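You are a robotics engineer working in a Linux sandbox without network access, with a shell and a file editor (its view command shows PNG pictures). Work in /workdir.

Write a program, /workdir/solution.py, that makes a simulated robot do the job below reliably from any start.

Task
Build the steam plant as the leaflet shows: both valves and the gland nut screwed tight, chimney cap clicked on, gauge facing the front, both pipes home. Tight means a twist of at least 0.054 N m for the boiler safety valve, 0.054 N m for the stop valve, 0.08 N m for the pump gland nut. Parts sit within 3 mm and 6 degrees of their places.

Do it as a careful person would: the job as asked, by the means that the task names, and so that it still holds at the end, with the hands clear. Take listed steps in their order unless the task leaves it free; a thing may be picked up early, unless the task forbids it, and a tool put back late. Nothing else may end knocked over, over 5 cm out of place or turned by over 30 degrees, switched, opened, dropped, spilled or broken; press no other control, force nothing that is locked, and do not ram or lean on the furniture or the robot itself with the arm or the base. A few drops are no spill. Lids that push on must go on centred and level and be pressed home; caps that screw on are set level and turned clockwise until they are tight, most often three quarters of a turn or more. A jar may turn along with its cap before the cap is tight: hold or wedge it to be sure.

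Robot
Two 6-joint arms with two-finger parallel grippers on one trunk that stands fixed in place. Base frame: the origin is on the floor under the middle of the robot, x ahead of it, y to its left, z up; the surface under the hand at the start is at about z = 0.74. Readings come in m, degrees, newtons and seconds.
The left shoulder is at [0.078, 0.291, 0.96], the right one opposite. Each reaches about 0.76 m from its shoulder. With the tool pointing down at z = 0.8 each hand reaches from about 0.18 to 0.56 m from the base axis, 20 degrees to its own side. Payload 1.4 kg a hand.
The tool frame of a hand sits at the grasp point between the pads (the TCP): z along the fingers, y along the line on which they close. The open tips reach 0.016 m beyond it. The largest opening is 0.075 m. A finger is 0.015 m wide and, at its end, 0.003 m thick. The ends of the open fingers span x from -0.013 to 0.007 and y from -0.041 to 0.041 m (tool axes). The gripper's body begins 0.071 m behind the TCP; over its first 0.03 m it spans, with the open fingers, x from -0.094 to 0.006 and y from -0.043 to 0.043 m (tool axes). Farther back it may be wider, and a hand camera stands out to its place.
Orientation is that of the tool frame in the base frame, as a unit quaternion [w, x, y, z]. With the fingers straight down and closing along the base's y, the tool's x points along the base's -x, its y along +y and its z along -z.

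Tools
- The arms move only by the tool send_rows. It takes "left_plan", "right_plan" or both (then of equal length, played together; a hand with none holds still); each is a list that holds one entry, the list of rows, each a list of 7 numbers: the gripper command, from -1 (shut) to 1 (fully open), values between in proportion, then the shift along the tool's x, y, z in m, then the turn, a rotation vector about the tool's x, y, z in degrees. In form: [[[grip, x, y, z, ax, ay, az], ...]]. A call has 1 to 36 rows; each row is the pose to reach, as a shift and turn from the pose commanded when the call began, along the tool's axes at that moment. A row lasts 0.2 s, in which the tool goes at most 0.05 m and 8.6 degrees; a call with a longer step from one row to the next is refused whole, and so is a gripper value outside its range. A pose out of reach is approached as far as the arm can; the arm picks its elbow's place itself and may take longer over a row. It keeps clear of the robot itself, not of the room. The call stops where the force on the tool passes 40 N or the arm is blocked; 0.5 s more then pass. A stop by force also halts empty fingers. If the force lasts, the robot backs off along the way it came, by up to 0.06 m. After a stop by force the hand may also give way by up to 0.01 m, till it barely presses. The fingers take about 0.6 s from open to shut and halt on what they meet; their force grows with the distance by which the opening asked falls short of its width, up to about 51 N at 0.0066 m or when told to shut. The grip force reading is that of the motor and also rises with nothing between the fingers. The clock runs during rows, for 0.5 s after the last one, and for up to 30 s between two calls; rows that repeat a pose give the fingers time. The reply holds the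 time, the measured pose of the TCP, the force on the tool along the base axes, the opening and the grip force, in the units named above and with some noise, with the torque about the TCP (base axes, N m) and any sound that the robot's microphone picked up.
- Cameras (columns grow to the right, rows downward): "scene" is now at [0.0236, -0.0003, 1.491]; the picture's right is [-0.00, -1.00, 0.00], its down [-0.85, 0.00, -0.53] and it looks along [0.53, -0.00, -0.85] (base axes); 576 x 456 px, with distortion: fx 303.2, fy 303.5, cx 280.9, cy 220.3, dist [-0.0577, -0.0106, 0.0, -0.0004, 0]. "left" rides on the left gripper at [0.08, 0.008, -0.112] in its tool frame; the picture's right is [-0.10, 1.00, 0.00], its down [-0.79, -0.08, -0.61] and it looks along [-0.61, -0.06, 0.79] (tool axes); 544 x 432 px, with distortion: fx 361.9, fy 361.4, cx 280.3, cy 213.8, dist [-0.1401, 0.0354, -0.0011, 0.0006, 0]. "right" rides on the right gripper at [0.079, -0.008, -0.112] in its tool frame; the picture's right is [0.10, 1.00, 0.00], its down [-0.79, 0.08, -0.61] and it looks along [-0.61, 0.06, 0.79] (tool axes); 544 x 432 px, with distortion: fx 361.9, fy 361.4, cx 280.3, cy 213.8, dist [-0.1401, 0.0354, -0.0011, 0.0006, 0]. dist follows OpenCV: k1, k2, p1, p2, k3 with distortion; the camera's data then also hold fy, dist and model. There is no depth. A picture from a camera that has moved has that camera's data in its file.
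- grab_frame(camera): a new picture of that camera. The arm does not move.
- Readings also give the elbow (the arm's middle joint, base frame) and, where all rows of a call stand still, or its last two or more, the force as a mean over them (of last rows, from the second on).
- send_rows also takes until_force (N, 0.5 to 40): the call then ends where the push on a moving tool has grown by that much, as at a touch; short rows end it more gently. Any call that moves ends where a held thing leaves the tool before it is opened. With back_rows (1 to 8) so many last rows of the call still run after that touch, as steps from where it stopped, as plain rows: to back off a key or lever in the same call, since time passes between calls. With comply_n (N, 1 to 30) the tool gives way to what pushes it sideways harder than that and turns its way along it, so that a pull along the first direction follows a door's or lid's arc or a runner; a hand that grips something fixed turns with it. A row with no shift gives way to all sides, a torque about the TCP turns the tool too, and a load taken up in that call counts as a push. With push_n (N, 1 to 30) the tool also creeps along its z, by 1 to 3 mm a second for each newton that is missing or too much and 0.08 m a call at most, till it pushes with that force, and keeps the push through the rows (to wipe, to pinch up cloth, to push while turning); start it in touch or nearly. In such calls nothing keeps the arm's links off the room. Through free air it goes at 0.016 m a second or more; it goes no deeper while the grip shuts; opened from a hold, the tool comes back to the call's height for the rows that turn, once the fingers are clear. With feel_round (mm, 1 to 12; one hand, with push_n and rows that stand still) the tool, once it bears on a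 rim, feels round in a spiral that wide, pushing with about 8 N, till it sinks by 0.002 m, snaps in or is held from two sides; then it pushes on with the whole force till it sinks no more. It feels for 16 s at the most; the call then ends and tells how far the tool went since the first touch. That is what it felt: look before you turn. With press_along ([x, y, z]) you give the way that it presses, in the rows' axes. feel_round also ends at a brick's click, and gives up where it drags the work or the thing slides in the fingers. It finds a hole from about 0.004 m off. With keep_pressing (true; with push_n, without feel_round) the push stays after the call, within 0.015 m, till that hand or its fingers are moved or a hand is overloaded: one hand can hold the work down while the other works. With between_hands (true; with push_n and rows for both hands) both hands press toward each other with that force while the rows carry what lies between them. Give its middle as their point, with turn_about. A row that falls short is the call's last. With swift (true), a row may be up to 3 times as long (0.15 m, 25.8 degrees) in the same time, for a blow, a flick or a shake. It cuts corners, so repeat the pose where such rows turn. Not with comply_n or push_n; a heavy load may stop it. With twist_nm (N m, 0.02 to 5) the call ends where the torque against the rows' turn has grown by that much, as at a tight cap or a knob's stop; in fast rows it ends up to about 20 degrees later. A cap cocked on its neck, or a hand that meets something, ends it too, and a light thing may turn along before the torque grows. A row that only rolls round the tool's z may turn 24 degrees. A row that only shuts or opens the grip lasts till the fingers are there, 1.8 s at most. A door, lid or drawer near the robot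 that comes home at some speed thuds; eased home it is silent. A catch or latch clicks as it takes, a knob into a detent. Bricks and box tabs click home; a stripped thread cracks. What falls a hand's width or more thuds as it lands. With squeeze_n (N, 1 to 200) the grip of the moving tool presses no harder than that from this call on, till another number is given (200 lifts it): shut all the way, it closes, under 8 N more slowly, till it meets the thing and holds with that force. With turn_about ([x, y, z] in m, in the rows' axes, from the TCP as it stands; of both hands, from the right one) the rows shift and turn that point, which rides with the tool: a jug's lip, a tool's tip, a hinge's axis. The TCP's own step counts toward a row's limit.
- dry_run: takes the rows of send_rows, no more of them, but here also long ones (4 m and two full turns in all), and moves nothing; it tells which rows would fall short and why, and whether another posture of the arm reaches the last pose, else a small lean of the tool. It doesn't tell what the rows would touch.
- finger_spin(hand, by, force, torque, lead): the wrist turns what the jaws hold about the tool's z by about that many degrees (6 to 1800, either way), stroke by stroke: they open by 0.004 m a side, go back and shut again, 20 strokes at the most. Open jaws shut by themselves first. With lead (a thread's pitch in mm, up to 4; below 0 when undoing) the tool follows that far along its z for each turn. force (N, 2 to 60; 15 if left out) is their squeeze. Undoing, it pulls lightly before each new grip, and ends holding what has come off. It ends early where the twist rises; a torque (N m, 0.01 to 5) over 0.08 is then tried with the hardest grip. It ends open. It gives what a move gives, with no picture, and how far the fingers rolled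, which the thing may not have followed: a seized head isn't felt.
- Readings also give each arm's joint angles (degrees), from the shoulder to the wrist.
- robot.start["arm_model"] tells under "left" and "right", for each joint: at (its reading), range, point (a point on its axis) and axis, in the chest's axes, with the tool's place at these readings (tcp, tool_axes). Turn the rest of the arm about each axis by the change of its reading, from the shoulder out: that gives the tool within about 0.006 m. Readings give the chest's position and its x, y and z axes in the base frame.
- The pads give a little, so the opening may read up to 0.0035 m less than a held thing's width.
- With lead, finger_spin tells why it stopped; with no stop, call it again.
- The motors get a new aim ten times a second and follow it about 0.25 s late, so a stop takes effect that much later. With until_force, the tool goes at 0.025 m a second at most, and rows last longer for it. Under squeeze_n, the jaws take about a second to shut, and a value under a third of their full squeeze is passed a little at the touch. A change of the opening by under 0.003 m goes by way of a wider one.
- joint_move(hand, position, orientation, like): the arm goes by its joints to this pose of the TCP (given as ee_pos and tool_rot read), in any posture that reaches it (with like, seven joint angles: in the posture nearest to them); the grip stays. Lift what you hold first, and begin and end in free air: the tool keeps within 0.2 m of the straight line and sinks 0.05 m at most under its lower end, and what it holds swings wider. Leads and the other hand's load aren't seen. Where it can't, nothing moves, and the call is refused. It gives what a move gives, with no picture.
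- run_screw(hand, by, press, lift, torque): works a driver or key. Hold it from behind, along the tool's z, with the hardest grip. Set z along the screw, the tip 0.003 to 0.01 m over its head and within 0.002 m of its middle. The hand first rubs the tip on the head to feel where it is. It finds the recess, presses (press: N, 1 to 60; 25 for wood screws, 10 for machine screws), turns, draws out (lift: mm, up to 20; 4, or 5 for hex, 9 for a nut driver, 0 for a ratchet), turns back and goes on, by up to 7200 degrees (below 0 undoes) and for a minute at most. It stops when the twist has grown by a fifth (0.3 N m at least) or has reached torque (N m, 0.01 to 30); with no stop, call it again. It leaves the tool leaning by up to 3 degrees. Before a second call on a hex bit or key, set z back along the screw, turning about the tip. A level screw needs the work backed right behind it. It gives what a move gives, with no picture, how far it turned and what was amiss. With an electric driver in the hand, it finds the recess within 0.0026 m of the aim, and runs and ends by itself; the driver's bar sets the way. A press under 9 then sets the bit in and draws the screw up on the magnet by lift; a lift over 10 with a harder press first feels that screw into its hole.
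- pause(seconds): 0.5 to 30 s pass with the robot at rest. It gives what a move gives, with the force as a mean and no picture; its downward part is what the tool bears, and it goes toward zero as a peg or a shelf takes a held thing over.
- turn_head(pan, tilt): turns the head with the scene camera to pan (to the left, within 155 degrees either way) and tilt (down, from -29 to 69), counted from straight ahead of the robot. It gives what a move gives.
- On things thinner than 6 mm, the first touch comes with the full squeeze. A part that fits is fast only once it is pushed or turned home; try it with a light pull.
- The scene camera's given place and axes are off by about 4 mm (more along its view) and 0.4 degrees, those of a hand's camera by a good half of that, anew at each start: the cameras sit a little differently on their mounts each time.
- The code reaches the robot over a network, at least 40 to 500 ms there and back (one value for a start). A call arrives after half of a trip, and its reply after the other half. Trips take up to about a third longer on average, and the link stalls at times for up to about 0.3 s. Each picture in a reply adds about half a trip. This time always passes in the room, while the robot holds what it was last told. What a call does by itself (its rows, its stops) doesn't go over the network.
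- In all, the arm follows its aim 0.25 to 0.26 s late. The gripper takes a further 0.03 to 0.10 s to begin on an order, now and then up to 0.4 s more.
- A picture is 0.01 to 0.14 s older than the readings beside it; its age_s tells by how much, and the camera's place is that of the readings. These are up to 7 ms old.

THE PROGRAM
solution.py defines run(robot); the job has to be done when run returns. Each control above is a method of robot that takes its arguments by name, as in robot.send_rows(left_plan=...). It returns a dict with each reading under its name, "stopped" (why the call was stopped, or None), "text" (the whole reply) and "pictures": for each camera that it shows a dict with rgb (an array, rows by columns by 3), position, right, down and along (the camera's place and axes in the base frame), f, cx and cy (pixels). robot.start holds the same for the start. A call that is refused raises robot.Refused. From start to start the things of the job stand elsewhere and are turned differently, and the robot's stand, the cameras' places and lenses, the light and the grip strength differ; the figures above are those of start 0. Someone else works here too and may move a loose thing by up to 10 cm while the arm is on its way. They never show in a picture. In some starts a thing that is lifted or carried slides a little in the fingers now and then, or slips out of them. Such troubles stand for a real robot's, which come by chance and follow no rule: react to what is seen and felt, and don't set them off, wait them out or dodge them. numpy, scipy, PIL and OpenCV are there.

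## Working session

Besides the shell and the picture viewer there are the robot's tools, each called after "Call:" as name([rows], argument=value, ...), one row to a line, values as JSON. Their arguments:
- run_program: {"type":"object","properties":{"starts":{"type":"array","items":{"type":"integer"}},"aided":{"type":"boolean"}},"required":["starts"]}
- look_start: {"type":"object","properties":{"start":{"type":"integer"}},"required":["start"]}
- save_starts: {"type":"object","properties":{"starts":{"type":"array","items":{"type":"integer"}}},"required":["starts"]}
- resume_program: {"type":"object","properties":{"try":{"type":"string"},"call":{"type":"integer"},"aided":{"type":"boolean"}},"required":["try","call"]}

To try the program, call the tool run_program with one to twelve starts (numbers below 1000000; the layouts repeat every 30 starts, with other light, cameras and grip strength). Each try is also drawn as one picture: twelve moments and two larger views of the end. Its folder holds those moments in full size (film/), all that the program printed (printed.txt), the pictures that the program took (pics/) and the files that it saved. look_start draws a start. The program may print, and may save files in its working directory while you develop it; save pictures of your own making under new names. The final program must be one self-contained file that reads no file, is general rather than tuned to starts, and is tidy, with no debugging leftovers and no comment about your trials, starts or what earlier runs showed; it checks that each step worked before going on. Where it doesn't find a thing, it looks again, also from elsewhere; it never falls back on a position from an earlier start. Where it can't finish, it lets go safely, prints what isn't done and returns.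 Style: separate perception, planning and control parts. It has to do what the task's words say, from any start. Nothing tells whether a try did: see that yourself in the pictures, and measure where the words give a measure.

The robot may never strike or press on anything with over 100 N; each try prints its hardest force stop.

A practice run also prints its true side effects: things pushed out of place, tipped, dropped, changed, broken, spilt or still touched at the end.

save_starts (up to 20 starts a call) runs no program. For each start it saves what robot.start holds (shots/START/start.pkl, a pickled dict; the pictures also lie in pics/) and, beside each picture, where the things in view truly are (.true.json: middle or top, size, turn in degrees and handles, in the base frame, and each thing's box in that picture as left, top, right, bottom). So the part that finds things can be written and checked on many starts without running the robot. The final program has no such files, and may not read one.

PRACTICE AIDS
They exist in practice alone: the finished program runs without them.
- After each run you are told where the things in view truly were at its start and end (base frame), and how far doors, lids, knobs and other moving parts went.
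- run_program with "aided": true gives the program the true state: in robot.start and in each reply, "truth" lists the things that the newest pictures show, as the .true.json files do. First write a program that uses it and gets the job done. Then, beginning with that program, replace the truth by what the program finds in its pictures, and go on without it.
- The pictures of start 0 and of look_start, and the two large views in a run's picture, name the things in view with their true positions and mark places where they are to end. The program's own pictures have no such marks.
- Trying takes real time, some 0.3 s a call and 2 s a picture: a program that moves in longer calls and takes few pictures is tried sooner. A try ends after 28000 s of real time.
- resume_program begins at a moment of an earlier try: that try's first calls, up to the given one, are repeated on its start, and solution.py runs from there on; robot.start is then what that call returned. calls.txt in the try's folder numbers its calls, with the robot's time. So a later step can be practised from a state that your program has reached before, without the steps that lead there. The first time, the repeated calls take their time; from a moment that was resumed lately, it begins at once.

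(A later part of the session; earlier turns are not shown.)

```bash
cd /workdir; cat src/40_hand.py src/42_pilot.py src/50_job.py
```

```text
# =============================================================================
# Control: one arm
# =============================================================================

ROW_SHIFT, ROW_TURN, MOST_ROWS = 45 * MM, 8 * DEG, 36
STIFFNESS = np.array([80.0, 80, 80, 10, 10, 10])
FRICTION = np.array([0.17, 0.4, 0.28, 0.2, 0.22, 0.22]) * DEG
THINNEST = 3.4 * MM
POSE_SCATTER = np.diag(np.r_[np.full(3, 0.6 * MM), np.full(3, 0.15 * DEG)] ** 2)


class Trouble(Exception):
    """A step did not go as planned."""


class Blocked(Trouble):
    """An arm did not get where it was sent."""


class Lost(Trouble):
    """A part is not where it was thought to be."""


class Unseen(Trouble):
    """The pictures do not show how a part lies in the jaws."""


def straight(start, goal, step=5 * MM):
    """Poses along a straight line, without the first."""
    twist = twist_between(start, goal)
    count = int(max(np.linalg.norm(twist[:3]) / step, np.linalg.norm(twist[3:]) / (4 * DEG))) + 1
    return np.array([start @ twist_to_pose(twist * (i + 1) / count) for i in range(count)])


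class Hand:
    """Moves one arm and keeps track of its aim, its true pose and its load."""

    def __init__(self, rig, side):
        self.rig, self.side = rig, side
        self.model = ArmModel(side, rig.robot.start)
        self.optics = rig.robot.start["pictures"][side]
        self.frame = Frame(np.eye(4))
        self.correction = np.eye(4)
        self.load, self.load_width = None, 0.0
        self.asked = WIDEST
        self.read(rig.robot.start)
        self.aim, self.lead, self.lead_samples = self.angles, np.zeros(6), 0

    def read(self, reply):
        self.angles = self.model.read_angles(reply)
        self.opening = reply[self.side + "_finger_gap"]
        self.frame.local = self.correction @ self.model.tool(self.angles)

    @property
    def pose(self):
        return self.frame.local

    def solve(self, poses):
        return self.model.solve(inverse(self.correction) @ poses)

    def anchor(self, view):
        """Takes the tool's pose from a picture that its camera has just taken."""
        self.frame.local = view.tool.world
        self.correction = self.pose @ inverse(self.model.tool(self.angles))

    def bodies(self):
        return arm_bodies(self.model, self.angles, self.opening)

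    def cloud(self, opening=None):
        """Points on the gripper and its load, in the tool frame."""
        points = gripper_cloud(self.model, max(self.opening, opening or 0))
        if self.load:
            points = np.vstack([points, carry(self.load.local, thinned(self.load.shape.skin, 5 * MM))])
        return points

    def send(self, aims, opening=None, **options):
        """Plays motor angles as rows, with further rows between those that lie too far apart."""
        self.asked = self.asked if opening is None else float(np.clip(opening, 0, WIDEST))
        aims = np.vstack([self.aim, aims])
        counts = np.int32(self.row_shares(aims) / 1.05) + 1
        aims = np.vstack([np.linspace(a, b, count + 1)[1:] for a, b, count in zip(aims, aims[1:], counts)])
        for first in range(0, len(aims), MOST_ROWS):
            batch = aims[first:first + MOST_ROWS]
            origin = forward(self.model.base, self.aim)[0]
            rows = [[2 * self.asked / WIDEST - 1,
                     *(twist_between(origin, tool) / [1, 1, 1, DEG, DEG, DEG]).tolist()]
                    for tool in forward(self.model.base, batch)[0]]
            reply = self.rig.call("send_rows", **{self.side + "_plan": [rows]}, **options)
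            self.aim = self.angles if reply["stopped"] or "out of reach" in reply["text"] else batch[-1]
            if reply["stopped"] or abs(self.aim - batch[-1]).max() > 3 * DEG:
                raise Blocked(f"the {self.side} arm fell short: {reply['stopped'] or 'out of reach'}")

    def row_shares(self, path):
        """What share of the longest row each step of a path takes."""
        tools = forward(self.model.base, path)[0]
        shifts = np.linalg.norm(np.diff(tools[:, :3, 3], axis=0), axis=1)
        turns = np.arccos(np.clip(((tools[1:, :3, :3] * tools[:-1, :3, :3]).sum((1, 2)) - 1) / 2, -1, 1))
        return np.maximum(shifts / ROW_SHIFT, turns / ROW_TURN)

    def paced(self, path, pace):
        """Rows along a path of motor angles, eased in and out, at a share of the top speed."""
        fine = fine_path(np.vstack([self.aim, path]), 2 * DEG)
        cost = np.r_[0, np.cumsum(self.row_shares(fine) + 1e-9)] / pace
        speeds = np.ones(int(cost[-1] + 2))
        speeds[[0, -1]] = 0.5
        marks = np.cumsum(speeds) * cost[-1] / speeds.sum()
        return np.transpose([np.interp(marks, cost, joint) for joint in fine.T])

    def follow(self, path, pace, opening=None):
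        """Goes along motor angles through free air, aiming ahead by what load and friction hold back."""
        path = np.vstack([self.angles, path])
        drag = FRICTION * np.tanh((path[-1] - path[max(len(path) - 5, 0)]) / (0.3 * DEG))
        aims = np.clip(path[1:] + self.lead + drag, self.model.low - [0, 0, 8 * DEG, 0, 0, 0], self.model.high)
        self.send(self.paced(aims, pace), opening)
        self.lead_samples = min(self.lead_samples + 1, 4)
        self.lead = self.lead + (self.aim - self.angles - drag - self.lead) / self.lead_samples

    def travel(self, path, pace=1.0, opening=None):
        self.correction, self.lead_samples = np.eye(4), 0
        self.follow(path, pace, opening)

    def move(self, goal, pace=0.4, opening=None):
        path = self.solve(straight(self.pose, goal))
        if self.model.leeway(path[-1]) < -DEG:
            raise Trouble(f"the {self.side} arm does not reach")
        self.follow(path, pace, opening)

    def settle(self, goal, within, point=(0, 0, 0), tries=4):
        """Nudges the aim till a point that rides with the tool is near its goal."""
        for _ in range(tries):
            if np.linalg.norm((carry(self.pose, point) - carry(goal, point)) * [1, 1, 0.7]) < within:
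                break
            self.send([self.aim + np.clip(self.solve(goal) - self.angles, -DEG, DEG)] * 2)

    def bear(self, poses, forces, point):
        """Goes through poses, one a row, with a point of the tool bearing down."""
        self.send(self.solve(poses) + self.lead + np.outer(forces, self.yielding(-UP, point)))

    def relax(self):
        """Takes all force off the tool."""
        self.lead, self.lead_samples = np.zeros(6), 0
        self.send(self.paced([self.angles], 0.5))

    def grip(self, opening, squeeze=200):
        self.send([self.aim], opening, squeeze_n=squeeze)

    @property
    def is_empty(self):
        return self.opening < THINNEST

    def holds(self, width):
        return not self.is_empty and -5 * MM < self.opening - width < 2.5 * MM

    def yielding(self, force, point=(0, 0, 0)):
        """By how much the aims must lead the joints for a point of the tool to exert a force."""
        tool, places, axes = forward(self.model.base, self.angles)
        return cross(axes, carry(tool, point) - places[:-1]) @ force / STIFFNESS

    def look(self):
        """A picture from the hand's camera, placed by the readings."""
        picture = self.rig.call("grab_frame", camera=self.side)["pictures"][self.side]
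        return self.view_of(picture)

    def view_of(self, picture):
        place, jacobian, spread = self.model.expect(lambda error: self.model.camera(self.angles, error))
        view = View(picture, place).loosen(np.linalg.inv(spread + POSE_SCATTER))
        view.learn = lambda *outcome: self.model.learn(jacobian, *outcome)
        view.tool = Frame(inverse(self.model.camera_mount()), view)
        view.screens = gripper_bodies(view.tool, self.opening) + self.rig.other(self).bodies()
        return view

    def find_mount(self):
        """Measures how the camera sits on the gripper, from the outline of the open fingers."""
        tool = Frame(np.eye(4))
        mount, jacobian, before = self.model.expect(self.model.camera_mount)
        view = View(self.optics, mount, tool).loosen(np.linalg.inv(before))
        bodies = gripper_bodies(tool, self.opening)
        pairs = [(view, body) for body in bodies if body.name == "finger"]
        _, (after,) = fit(pairs, [view], bodies, (8, 5, 3, 2, 1, 0.7))
        self.model.learn(jacobian, before, twist_between(mount, view.local), after)


class Rig:
    """The link to the robot."""

    def __init__(self, robot):
        self.robot = robot
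        self.hands = [Hand(self, side) for side in ("left", "right")]
        self.clicks = 0

    def other(self, hand):
        return self.hands[hand is self.hands[0]]

    def call(self, name, **arguments):
        try:
            reply = getattr(self.robot, name)(**arguments)
        except self.robot.Refused as refusal:
            raise Trouble(f"{name} was refused: {refusal}") from refusal
        if "left_ee_pos" in reply:
            self.clicks += any(sound in reply["text"].partition("heard:")[2] for sound in ("snap", "click"))
            for hand in self.hands:
                hand.read(reply)
        return reply

    def overview(self, pan, tilt):
        """A picture from the head camera."""
        self.call("turn_head", pan=pan, tilt=tilt)
        picture = self.call("grab_frame", camera="scene")["pictures"]["scene"]
        view = View(picture, camera_pose(picture)).loosen(information(5 * MM, 0.5 * DEG))
        view.screens = [body for hand in self.hands for body in hand.bodies()]
        return view

# =============================================================================
# Control: moving about and looking
# =============================================================================

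# Poses of the left tool (x, y, z, heading, pitch); the right one mirrors them.
PARK = (0.22, 0.5, 1.02, 50, 10)
SURVEY = [(0.25, 0.36, 0.98, 15, -5), (0.24, 0.12, 0.97, -45, -5), (0.30, 0.20, 1.0, -20, 12),
          (0.44, 0.14, 0.98, -30, 22), (0.40, 0.17, 0.97, 50, 12), (0.46, 0.38, 1.0, 10, 22),
          (0.37, 0.50, 0.97, -65, 10)]
WORK_AREA = (0.2, -0.62), (0.86, 0.7)
SEARCH_ORDER = ("boiler", "firebox", "tank", "pump", "wide pipe", "narrow pipe", "lid", "chimney", "ram",
                "gauge", "burner", "strainer", "cap", "gland nut", "stop valve", "safety valve")
LEAST_SIGHT = 0.42
SEAT_SHIFT, SEAT_TURN = 2 * MM, 4 * DEG


def posture(hand, spot):
    x, y, z, yaw, pitch = spot
    sign = 1 if hand.side == "left" else -1
    return hand.model.solve(pose(tool_rotation(sign * yaw * DEG, pitch * DEG), (x, sign * y, z)))


class Pilot:
    """Takes the arms from place to place, clear of the scene and of each other."""

    def __init__(self, rig, scene):
        self.rig, self.scene = rig, scene

    def space(self):
        return Space(self.scene, [hand.load for hand in self.rig.hands])

    def try_go(self, hand, goal, opening=None):
        other = self.rig.other(hand)
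        if arm_gap(hand.model, goal, other.model, other.angles) < ARM_GAP / 2:
            return False
        path = plan_path(self.space(), hand.model, hand.angles, goal, hand.cloud(opening),
                         other.model, other.angles)
        if path is None:
            return False
        try:
            hand.travel(path, 0.7 if hand.load else 1.0, opening)
        except Blocked:
            return False
        return True

    def go(self, hand, goal, opening=None):
        other = self.rig.other(hand)
        if not (self.try_go(hand, goal, opening)
                or self.try_go(other, posture(other, PARK)) and self.try_go(hand, goal, opening)):
            raise Trouble(f"no clear path for the {hand.side} arm")

    def make_room(self, hand, tools):
        """Parks the other arm if it is near any of the poses that a hand is about to take."""
        other = self.rig.other(hand)
        if arm_gap(hand.model, hand.model.solve(tools), other.model, other.angles).min() < 2 * ARM_GAP:
            self.park(other)

    def park(self, hand):
        self.go(hand, posture(hand, PARK))

    def post(self, hand, marks, hiding, other_path=(), eyes=(), slope=30 * DEG):
        """Brings a hand to where its camera shows the marks. Returns whether it got there."""
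        other = self.rig.other(hand)
        goal = plan_view(self.space(), hand, marks, hiding, other.model, [other.angles, *other_path],
                         eyes, slope)
        return goal is not None and self.try_go(hand, goal, WIDEST)


class Watcher:
    """Takes the pictures that keep the scene true."""

    def __init__(self, pilot):
        self.pilot, self.rig, self.scene = pilot, pilot.rig, pilot.scene

    def look(self, hand):
        view = hand.look()
        if self.scene.register(view):
            hand.anchor(view)
        return view

    def survey(self):
        """Pictures of the whole table, from both hands and the head."""
        views = []
        for hand in self.rig.hands:
            for spot in SURVEY:
                if self.pilot.try_go(hand, posture(hand, spot), 0):
                    views.append(self.look(hand))
            self.pilot.park(hand)
        for pan in (20, -20):
            views.append(self.rig.overview(pan, 50))
            self.scene.register(views[-1])
        return views

    def find_parts(self, names, views, area=WORK_AREA):
        for name in names:
            self.scene.parts.pop(name, None)
        finder = Finder(self.scene, views, *area)
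        for body in self.scene.parts.values():
            finder.exclude(body)
        for name in sorted(names, key=SEARCH_ORDER.index):
            body = finder.find(KINDS[name])
            if body:
                self.scene.parts[name] = body
                finder.exclude(body)

    def refit(self, body, views):
        """Fits a part that stands on the plant to pictures, and rates it."""
        body.loosen_about(body.local[:3, 3], information(2.5 * MM, 4 * DEG))
        outlines, _ = fit([(view, body) for view in views], [body],
                          [other for other in self.scene.bodies() if other.name != body.name])
        body.quality = edge_support(outlines.values())

    def sight(self, hand, body, earlier=()):
        """Refits a resting part in a new picture, which is returned."""
        view = self.look(hand)
        views = [view, *earlier]
        if self.scene.near_seat(body):
            self.refit(body, views)
        else:
            found = Judge(self.scene, views).follow(body)
            body.local, body.quality = found.local, found.quality
        if body.quality < LEAST_SIGHT:
            raise Lost(f"the {body.name} is not where it was")
        return view

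    def find_in_hand(self, body, views, slack):
        """Fits a held part to pictures; if it looks wrong, tries how it may have slid or swung."""
        expected, down = body.local, -views[0].tool.world[2, :3] * [1, 0, 1]
        info = information(slack * np.array([1.5, 0.8, 1.5]) * MM, slack * np.array([1.5, 3, 2]) * DEG)
        trials = []
        for drop, swing in itertools.product((0, 6 * MM, 12 * MM), np.array([0, 12, -12, 25, -25]) * DEG):
            body.local = shift(*(drop * down)) @ turn(Y_AXIS, swing, (0, 0, 8 * MM)) @ expected
            body.loosen_about(np.zeros(3), info)
            outlines, _ = fit([(view, body) for view in views], [body], self.scene.bodies(), (6, 4, 2, 1))
            trials.append((edge_support(outlines.values()) + 0.14 * (not trials), body.local, body.prior))
            if trials[0][0] > 0.72:
                break
        _, body.local, body.prior = max(trials, key=lambda trial: trial[0])

    def measure(self, hand, observer, base=None, slack=1.0):
        """Fits the hand's load, the hand and the part's base to pictures from the hands."""
        body, views = hand.load, [self.look(eye) for eye in (hand, observer) if eye]
        body.parent = views[0].tool
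        self.find_in_hand(body, views, slack)
        free = [body, *views]
        if base in self.scene.seated:
            free.append(base.loosen(information(0.5 * MM, 0.5 * DEG), KINDS[base.name].seat_pose))
        pairs = [(view, body) for view in views] + [p for view in views for p in self.scene.landmarks(view)]
        outlines, _ = fit(pairs, free, self.scene.bodies(), (1.5, 1, 0.7))
        hand.anchor(views[0])
        body.parent = hand.frame
        body.quality = edge_support(outlines[view, body] for view in views)
        return views

    def shows_seated(self, kind, views):
        """Whether pictures show a part on its seat. It is left at the pose that they show."""
        body = self.scene.parts[kind.name]
        trials = [Body(kind.name, kind.shape, place)
                  for place in (self.scene.seat_like(kind, body.world), body.world)]
        for trial in trials:
            self.refit(trial, views)
        best = trials[trials[1].quality > trials[0].quality + 0.03]
        self.scene.detach(body)
        body.local, body.quality = best.local, best.quality
        miss = twist_between(self.scene.seat_like(kind, body.world), body.world)
        return (body.quality > LEAST_SIGHT and np.linalg.norm(miss[:3]) < SEAT_SHIFT
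                and np.linalg.norm(miss[3:]) < SEAT_TURN)

    def close_ups(self, kind):
        """Pictures of a part's seat from two sides."""
        marks = carry(self.scene.seat_of(kind), thinned(kind.shape.skin, 8 * MM))
        marks = marks[marks[:, 2] > marks[:, 2].max() - 15 * MM] if kind.well else marks
        hiding, views = self.scene.bodies([self.scene.parts.get(kind.name)]), []
        for hand in self.rig.hands * 2:
            if len(views) < 2 and self.pilot.post(hand, marks, hiding, eyes=[view.world[:3, 3] for view in views],
                                                  slope=(70 if kind.well else 35) * DEG):
                views.append(self.look(hand))
        return views

    def look_around(self, spot):
        """Pictures of the table around a spot, from both hands and the head."""
        around = np.arange(12) * np.pi / 6
        marks = np.c_[spot[:2] + 0.1 * np.c_[np.cos(around), np.sin(around)], np.full(12, BOARD_TOP + 0.02)]
        views = []
        for hand in sorted(self.rig.hands, key=lambda hand: -hand.model.base[1, 3] * spot[1])[::-1]:
            for slope in 75 * DEG, 45 * DEG:
                eyes = [view.world[:3, 3] for view in views]
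                if self.pilot.post(hand, marks, self.scene.seated, eyes=eyes, slope=slope):
                    views.append(self.look(hand))
            self.pilot.park(hand)
        views.append(self.rig.overview(heading(spot) / DEG, 50))
        self.scene.register(views[-1])
        return views

    def find_again(self, kind):
        """Looks for a part around where it last was, then on its seat, then all over the table."""
        name, last = kind.name, self.scene.parts.get(kind.name)
        if last:
            spot = last.middle
            self.find_parts([name], self.look_around(spot), (spot[:2] - 0.16, spot[:2] + 0.16))
            found = self.scene.parts.get(name)
            if self.scene.near_seat(last) and (not found or found.quality < 0.8):
                self.scene.parts[name] = last
                if self.shows_seated(kind, self.close_ups(kind)):
                    return self.scene.attach(kind)
                if last.quality < (found.quality if found else LEAST_QUALITY):
                    self.scene.parts[name] = found
        if not self.scene.parts.get(name):
            self.scene.parts.pop(name, None)
            self.find_parts([name], self.survey())
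        if name not in self.scene.parts:
            raise Lost(f"the {name} is nowhere to be seen")

# =============================================================================
# The job
# =============================================================================

MOST_LEGS = 12


def first_look(rig):
    """Parks the arms out of the head's sight and finds the board."""
    for hand in rig.hands:
        hand.find_mount()
        hand.travel([posture(hand, PARK)], opening=0)
    for pan, tilt in (0, 54), (10, 46), (-10, 62):
        scene = Scene.from_overview(rig.overview(pan, tilt))
        if scene:
            return scene
    raise Trouble("the bedplate was not found")


@contextlib.contextmanager
def tolerated():
    """Reports trouble in a step that the job can go on without."""
    try:
        yield
    except Trouble as trouble:
        print(f"trouble: {trouble}")


class Builder:
    """Fits the parts in the leaflet's order, and gets over what goes wrong on the way."""

    def __init__(self, rig):
        self.rig, self.scene = rig, first_look(rig)
        self.pilot = Pilot(rig, self.scene)
        self.watcher = Watcher(self.pilot)

    def router(self, kind, barred=()):
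        return Router(self.scene, self.rig.hands, kind, barred)

    def carry_out(self, kind, leg, barred):
        """Makes a transfer. If it fails, the hand draws back and the grasp is barred."""
        transfer = Transfer(self.watcher, kind, leg)
        try:
            transfer.run()
        except Trouble as trouble:
            if transfer.attempted is not None:
                barred.append((leg.hand, transfer.attempted))
            with tolerated():
                transfer.abandon(isinstance(trouble, Lost))
            raise

    def lay_down(self):
        """Empties the hands onto the board."""
        for body in [hand.load for hand in self.rig.hands if hand.load]:
            kind, barred = KINDS[body.name], []
            for _ in range(3):
                leg = body.parent and self.router(kind, barred).way_down(body)
                with tolerated():
                    if leg:
                        self.carry_out(kind, leg, barred)

    def stage(self, kind):
        """Moves a part aside early if the plant will stand in the way when its turn comes."""
        body, future = self.scene.parts.get(kind.name), self.scene.foreseen(kind)
        if body and not Router(future, self.rig.hands, kind).first_leg(future.parts[kind.name]):
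            leg = self.router(kind).first_leg(body, future)
            if leg:
                with tolerated():
                    self.carry_out(kind, leg, [])
                self.lay_down()

    def fit(self, kind):
        """Brings one part to its seat, in as many transfers as it takes."""
        barred, lost = [], kind.name not in self.scene.parts
        for _ in range(MOST_LEGS):
            try:
                if lost:
                    self.lay_down()
                    self.watcher.find_again(kind)
                    lost = False
                if not self.scene.is_seated(kind):
                    leg = self.router(kind, barred).first_leg(self.scene.parts[kind.name])
                    if leg is None:
                        raise Lost(f"there is no way to take the {kind.name} to its seat")
                    self.carry_out(kind, leg, barred)
            except Trouble as trouble:
                print(f"trouble: {trouble}")
                lost = lost or isinstance(trouble, (Lost, Unseen))
            if self.scene.is_seated(kind):
                return
        raise Trouble(f"the {kind.name} could not be fitted")

    def prepare(self):
        self.watcher.find_parts(list(KINDS), self.watcher.survey())
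        for kind in KINDS.values():
            self.stage(kind)

    def build(self):
        self.prepare()
        for kind in KINDS.values():
            self.fit(kind)

    def finish(self):
        """Lets go, draws the arms back and returns the names of the parts that are not fitted."""
        self.lay_down()
        for hand in self.rig.hands:
            with tolerated():
                self.pilot.park(hand)
        return [name for name, kind in KINDS.items() if not self.scene.is_seated(kind)]


def run(robot):
    missing = list(KINDS)
    with tolerated():
        builder = Builder(Rig(robot))
        with tolerated():
            builder.build()
        missing = builder.finish()
    print(f"not fitted: {', '.join(missing)}" if missing else "the steam plant is built")
```

```bash
cd /workdir; cat src/30_arm.py src/32_space.py
```

```text
# =============================================================================
# Planning: the model of an arm
# =============================================================================

JOINT_AXES = (2, 1, 1, 1, 0, 2)
LINKS = np.array([(20, 0, 0), (0, 0, 264), (245, 0, 60), (0, 0, -74), (0, 0, 0),
                  (-44, 0, -166.3)]) * MM
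FLIP = np.diag([-1.0, 1.0, -1.0])
UPPER_ARM, FOREARM = np.linalg.norm(LINKS[1]), np.linalg.norm(LINKS[2])
FOREARM_SLANT = np.arctan2(LINKS[2, 0], LINKS[2, 2])
MASSES = (0, 1.47, 1.0, 0, 0.85, 0.9)
MASS_SHARES = (0, 0.5, 0.5, 0, 0, 0.4)
COMPLIANCE = np.array([0, 0.04, 0.02, 0.34, 1.33, 0]) * DEG
LEAST_ELBOW_BEND = 16 * DEG

# The errors of an arm: its stand (6), its joints' zeros (6) and its camera's mount (6).
STAND, ZEROS, MOUNT = slice(0, 6), slice(6, 12), slice(12, 18)
ERROR_MEAN = np.r_[0, 0, 0, 0, -0.95 * DEG, 0, np.zeros(6), 0, 0, 0, -0.3 * DEG, 0, 0]
ERROR_SPREAD = np.r_[np.array([9, 6, 5]) * MM, np.array([0.3, 0.5, 0.4]) * DEG,
                     np.array([0.4, 0.4, 0.6, 2.3, 2.3, 2.6]) * DEG,
                     np.full(3, 2.5 * MM), np.full(3, 0.25 * DEG)]


def axis_rotations(axis, angles):
    out = np.zeros(np.shape(angles) + (3, 3))
    i, j = (axis + 1) % 3, (axis + 2) % 3
    out[..., axis, axis] = 1
    out[..., i, i] = out[..., j, j] = np.cos(angles)
    out[..., j, i] = np.sin(angles)
    out[..., i, j] = -out[..., j, i]
    return out


def forward(base, angles):
    """The tool's poses, the joints' places (the TCP last) and their axes, for joint angles."""
    angles = np.asarray(angles)
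    rot = np.broadcast_to(base[:3, :3], angles.shape[:-1] + (3, 3))
    places, axes = [np.broadcast_to(base[:3, 3], angles.shape[:-1] + (3,))], []
    for joint, (axis, link) in enumerate(zip(JOINT_AXES, LINKS)):
        axes.append(rot[..., axis])
        rot = rot @ axis_rotations(axis, angles[..., joint])
        places.append(places[-1] + rot @ link)
    tool = np.zeros(angles.shape[:-1] + (4, 4))
    tool[..., :3, :3], tool[..., :3, 3], tool[..., 3, 3] = rot @ FLIP, places[-1], 1
    return tool, np.stack(places, -2), np.stack(axes, -2)


def backward(base, tools):
    """The elbow-up joint angles for tool poses; beyond reach the elbow is straight."""
    local = inverse(base) @ tools
    rot = local[..., :3, :3] @ FLIP
    wrist = local[..., :3, 3] - rot @ LINKS[5]
    yaw = np.arctan2(wrist[..., 1], wrist[..., 0])
    rot = axis_rotations(2, -yaw) @ rot
    lean = np.arctan2(rot[..., 0, 2], rot[..., 2, 2])
    out = np.hypot(wrist[..., 0], wrist[..., 1]) - LINKS[3, 2] * np.sin(lean) - LINKS[0, 0]
    up = wrist[..., 2] - LINKS[3, 2] * np.cos(lean)
    bend = np.arccos(np.clip((out ** 2 + up ** 2 - UPPER_ARM ** 2 - FOREARM ** 2)
                             / (2 * UPPER_ARM * FOREARM), -1, 1))
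    shoulder = np.arctan2(out, up) - np.arctan2(FOREARM * np.sin(bend),
                                                UPPER_ARM + FOREARM * np.cos(bend))
    elbow = bend - FOREARM_SLANT
    return np.stack([yaw, shoulder, elbow, lean - shoulder - elbow,
                     -np.arcsin(np.clip(rot[..., 1, 2], -1, 1)),
                     np.arctan2(rot[..., 1, 0], rot[..., 1, 1])], -1)


def sag(angles):
    """How far the weight of the arm bends each joint past its motor."""
    _, places, axes = forward(np.eye(4), angles)
    centres = places[..., :-1, :] + np.diff(places, axis=-2) * np.array(MASS_SHARES)[:, None]
    weights = 9.81 * np.array(MASSES)[:, None]
    moment = np.cumsum((centres * weights)[..., ::-1, :], -2)[..., ::-1, :]
    lever = moment - places[..., :-1, :] * np.cumsum(weights[::-1], 0)[::-1]
    return COMPLIANCE * dot(cross(lever, -UP), axes)


def quaternion_pose(position, quaternion):
    return pose(Rotation.from_quat(np.roll(quaternion, -1)).as_matrix(), position)


def camera_pose(picture):
    axes = np.array([picture["right"], picture["down"], picture["along"]]).T
    return pose(Rotation.from_matrix(axes).as_matrix(), picture["position"])


class ArmModel:
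    """An arm as its motors read it, and the estimate of how the true arm differs from that."""

    def __init__(self, side, start):
        self.side = side
        model = start["arm_model"][side]
        chest = camera_pose(dict(zip(("right", "down", "along"), start["chest axes"]),
                                 position=start["chest position"]))
        self.base = chest @ shift(*model["point"][0][:2], model["point"][1][2])
        ends = [self.angles(readings) for readings in np.transpose(model["range"])]
        self.low, self.high = np.minimum(*ends), np.maximum(*ends)
        self.low[2] = LEAST_ELBOW_BEND - FOREARM_SLANT
        self.mount = inverse(self.read_pose(start)) @ camera_pose(start["pictures"][side])
        self.error, self.covariance = ERROR_MEAN.copy(), np.diag(ERROR_SPREAD ** 2)

    def angles(self, readings):
        sign = 1 if self.side == "left" else -1
        return ((np.delete(readings, 2) - [0, 0, 90, 90, 90, 0]) * [-sign, 1, 1, 1, sign, sign]) * DEG

    def read_pose(self, reply):
        return quaternion_pose(reply[self.side + "_ee_pos"], reply[self.side + "_tool_rot"])

    def read_angles(self, reply):
        """The joint angles, refined by the more finely rounded tool position."""
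        angles = self.angles(reply[self.side + "_joint angles"])
        tool, places, axes = forward(self.base, angles)
        lever = cross(axes, places[-1] - places[:-1]).T
        miss = reply[self.side + "_ee_pos"] - tool[:3, 3]
        return angles + lever.T @ np.linalg.solve(lever @ lever.T + 0.005 * np.eye(3), miss)

    def chain(self, angles, error=None):
        error = self.error if error is None else error
        return forward(self.base @ twist_to_pose(error[STAND]), angles + error[ZEROS] + sag(angles))

    def tool(self, angles):
        """The true pose of the tool at these motor angles."""
        return self.chain(angles)[0]

    def solve(self, tools, exact=True):
        """The motor angles that truly bring the tool to these poses."""
        angles = backward(self.base @ twist_to_pose(self.error[STAND]), tools)
        return angles - self.error[ZEROS] - (sag(angles) if exact else 0)

    def leeway(self, angles):
        """The distance to the nearest joint limit; below zero a pose is out of reach."""
        low = self.low - self.error[ZEROS] * [0, 0, 1, 0, 0, 0]
        return np.minimum(angles - low, self.high - angles).min(-1)

    def camera_mount(self, error=None):
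        return self.mount @ twist_to_pose((self.error if error is None else error)[MOUNT])

    def camera(self, angles, error=None):
        return self.chain(angles, error)[0] @ self.camera_mount(error)

    def expect(self, predict):
        """A pose that depends on the errors, its derivative by them and its covariance."""
        centre, step = predict(self.error), 1e-5
        jacobian = np.transpose([twist_between(centre, predict(self.error + step * one)) / step
                                 for one in np.eye(len(self.error))])
        return centre, jacobian, jacobian @ self.covariance @ jacobian.T

    def learn(self, jacobian, spread, correction, remaining):
        """Takes in a pose that a fit moved by correction, from covariance spread to remaining."""
        gain = self.covariance @ jacobian.T @ np.linalg.inv(spread)
        self.error = self.error + gain @ correction
        self.covariance = self.covariance - gain @ (spread - remaining) @ gain.T

# =============================================================================
# Planning: free space and paths
# =============================================================================

CELL = 1.5 * MM
MAP_LOW, MAP_SIZE = np.array([0.15, -0.75]), np.array([620, 1040])
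MARGINS = np.array([0, 1, 2, 4, 8, 14]) * CELL
TRANSIT_MARGIN, CRUISE = MARGINS[-1], 0.1
FINGERS = {side: finger_shape(side) for side in (1, -1)}
SLIDERS = {side: slider_shape(side) for side in (1, -1)}
PALM, CAMERA = palm_shape(), camera_shape()
LINK_RADII = np.array([70, 70, 70, 55, 58, 58, 58, 65]) * MM
GRIPPER_BALLS = np.array([(-44, 0, -166, 68), (-44, 0, -125, 45), (-70, 30, -78, 36), (-70, -30, -78, 36),
                          (-15, 30, -78, 42), (-15, -30, -78, 42), (-25, 0, -35, 45), (0, 0, -5, 38),
                          (40, 0, -118, 15), (87, 0, -121, 22)]) * MM
ARM_GAP, STAND_GAP = 20 * MM, 8 * MM


def thinned(points, step):
    return points[np.unique(np.floor(points / step), axis=0, return_index=True)[1]]


def padded(shape):
    return thinned(shape.skin + 4 * MM * shape.skin_normal, 14 * MM)


FINGER_CLOUD = np.vstack([FINGERS[1].hull, thinned(FINGERS[1].skin[FINGERS[1].skin[:, 2] > -0.02], 5 * MM),
                          thinned(FINGERS[1].skin[FINGERS[1].skin[:, 2] <= -0.02], 10 * MM)])
PALM_CLOUD, CAMERA_CLOUD, SLIDER_CLOUD = padded(PALM), padded(CAMERA), padded(SLIDERS[1])


def gripper_cloud(model, opening):
    """Points on the gripper and its camera, in the tool frame."""
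    half = np.vstack([FINGER_CLOUD, SLIDER_CLOUD[SLIDER_CLOUD[:, 1] > 0]]) + Y_AXIS * opening / 2
    return np.vstack([half, half * [1, -1, 1], PALM_CLOUD, carry(model.mount, CAMERA_CLOUD)])


def gripper_balls(tools):
    return GRIPPER_BALLS[:, :3] @ np.swapaxes(tools[..., :3, :3], -1, -2) + tools[..., None, :3, 3]


def arm_balls(model, angles):
    """Centres and radii of balls that enclose an arm."""
    tool, places, _ = model.chain(angles)
    links = [places[..., i, :] * (1 - share) + places[..., i + 1, :] * share
             for i in (1, 2) for share in (0.25, 0.5, 0.75, 1)]
    return np.concatenate([np.stack(links, -2), gripper_balls(tool)], -2), np.r_[LINK_RADII, GRIPPER_BALLS[:, 3]]


def stand_gap(model, tools):
    """The least distance between a gripper and the robot's stand: its plate and the arm's column."""
    x, y, z = np.moveaxis(gripper_balls(tools) - model.base[:3, 3], -1, 0)
    plate = np.hypot((x - 0.1).clip(0), (z + 0.098).clip(0))
    column = np.sqrt(x ** 2 + y ** 2 + (z + 0.035).clip(0) ** 2) - 0.085
    return (np.minimum(plate, column) - GRIPPER_BALLS[:, 3]).min(-1)


def arm_gap(model, angles, other_model, other_angles):
    """The least distance between two arms."""
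    (ours, our_radii), (theirs, their_radii) = arm_balls(model, angles), arm_balls(other_model, other_angles)
    apart = np.linalg.norm(ours[..., None, :] - theirs, axis=-1)
    return (apart - our_radii[:, None] - their_radii).min((-1, -2))


class Space:
    """Height maps of the things on the table, grown by each of the margins."""

    def __init__(self, scene, without=(), also=()):
        self.things = [scene.leaflet, *scene.holders, *also]
        self.things += [body for body in scene.parts.values() if body not in without]
        pins = BEDPLATE.skin[BEDPLATE.skin[:, 2] > 8 * MM]
        points = np.vstack([carry(body.world, body.shape.skin) for body in self.things]
                           + [carry(scene.bedplate.world, pins)])
        heights = np.zeros(MAP_SIZE, np.float32)
        np.maximum.at(heights.reshape(-1), self.cells(points), points[:, 2])
        self.maps = []
        for step in np.round(np.diff(MARGINS) / CELL).astype(int):
            disc = cv2.getStructuringElement(cv2.MORPH_ELLIPSE, (2 * step + 1,) * 2)
            heights = cv2.dilate(heights, disc) + np.float32(step * CELL)
            self.maps.append(heights.reshape(-1))
        grid = np.stack(np.meshgrid(*map(np.arange, MAP_SIZE // 2), indexing="ij"), -1) * 2 * CELL
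        floor = cv2.dilate(np.float32(scene.ground(grid + MAP_LOW + CELL)), np.ones((3, 3)))
        self.floor = np.kron(floor, np.ones((2, 2), np.float32)).reshape(-1)

    @staticmethod
    def cells(points):
        row, column = (np.int32((points[..., i] - MAP_LOW[i]) / CELL).clip(0, MAP_SIZE[i] - 1) for i in (0, 1))
        return row * MAP_SIZE[1] + column

    def measure(self, poses, cloud):
        """For each pose of a point cloud, the margin it keeps from things and its height over the floor."""
        margins, heights = [np.zeros(0)], [np.zeros(0)]
        for first in range(0, len(poses), 300):
            batch = np.float32(poses[first:first + 300])
            points = np.float32(cloud) @ np.swapaxes(batch[:, :3, :3], 1, 2) + batch[:, None, :3, 3]
            cells, z = self.cells(points).reshape(-1), points[..., 2].reshape(-1)
            level, near = np.full(len(batch), len(self.maps)), np.arange(len(z))
            for i in reversed(range(len(self.maps))):
                near = near[z[near] < self.maps[i][cells[near]]]
                level[near // len(cloud)] = i
            margins.append(MARGINS[level])
            heights.append((z - self.floor[cells]).reshape(len(batch), -1).min(1))
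        return np.concatenate(margins), np.concatenate(heights)

    def room(self, poses, cloud):
        return np.minimum(*self.measure(poses, cloud))


def fine_path(corners, step=1.5 * DEG):
    return np.vstack([corners[0]] + [np.linspace(a, b, int(abs(b - a).max() / step) + 2)[1:]
                                     for a, b in zip(corners, corners[1:])])


def plan_path(space, model, start, goal, cloud, other_model, other_angles):
    """Joint angles that lead from start to goal clear of things and of the other arm, or None."""
    ends = np.array([start, goal])
    end_tools = model.tool(ends)
    end_room, end_height = (np.maximum(value, 0) - MM for value in space.measure(end_tools, cloud))
    least_gap = min(ARM_GAP, arm_gap(model, ends, other_model, other_angles).min() - 5 * MM)
    least_stand_gap = min(STAND_GAP, stand_gap(model, end_tools).min() - 3 * MM)

    def clear(corners):
        path = fine_path(corners)
        tools = model.tool(path)
        apart = tools[:, None, :3, 3] - end_tools[:, :3, 3]
        away = np.linalg.norm(apart, axis=2) + 0.1 * abs(path[:, None] - ends).max(2) - 0.02
        aside = np.linalg.norm(apart[..., :2], axis=2) - 0.04
        room, height = space.measure(tools, cloud)
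        return ((room >= (end_room + 0.2 * away.clip(0)).min(1).clip(max=TRANSIT_MARGIN - MM)).all()
                and (height > (end_height * 0.7 + 0.6 * aside.clip(0)).min(1).clip(max=CRUISE)).all()
                and stand_gap(model, tools).min() > least_stand_gap
                and arm_gap(model, path, other_model, other_angles).min() > least_gap)

    def raised(angles):
        """The arm lifted by its shoulder, and drawn in by its elbow."""
        options = [angles + np.array([0, -up - pull, pull, -0.3 * pull, 0, 0]) * DEG
                   for up, pull in ((0, 0), (5, 0), (10, 0), (18, 0), (28, 0), (8, 15), (15, 25), (25, 30))]
        return [via for via in options[1:] if model.leeway(via) > DEG and clear([angles, via])] + [angles]

    routes = [[start, a, b, goal] for a, b in itertools.product(raised(start), raised(goal))]
    routes.sort(key=lambda route: abs(np.diff(route, axis=0)[:, :4]).max(1).sum())
    for route in routes:
        if clear(route[1:3]):
            return fine_path(route)
    rng = np.random.default_rng(0)
    for _ in range(150):
        route = list(routes[rng.integers(len(routes))])
        route.insert(2, ends.mean(0) + rng.normal([0, -25, 10, 0, 0, 0], 20) * DEG)
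        if model.leeway(route[2]) > DEG and clear(route[1:4]):
            return fine_path(route)
    return None
```

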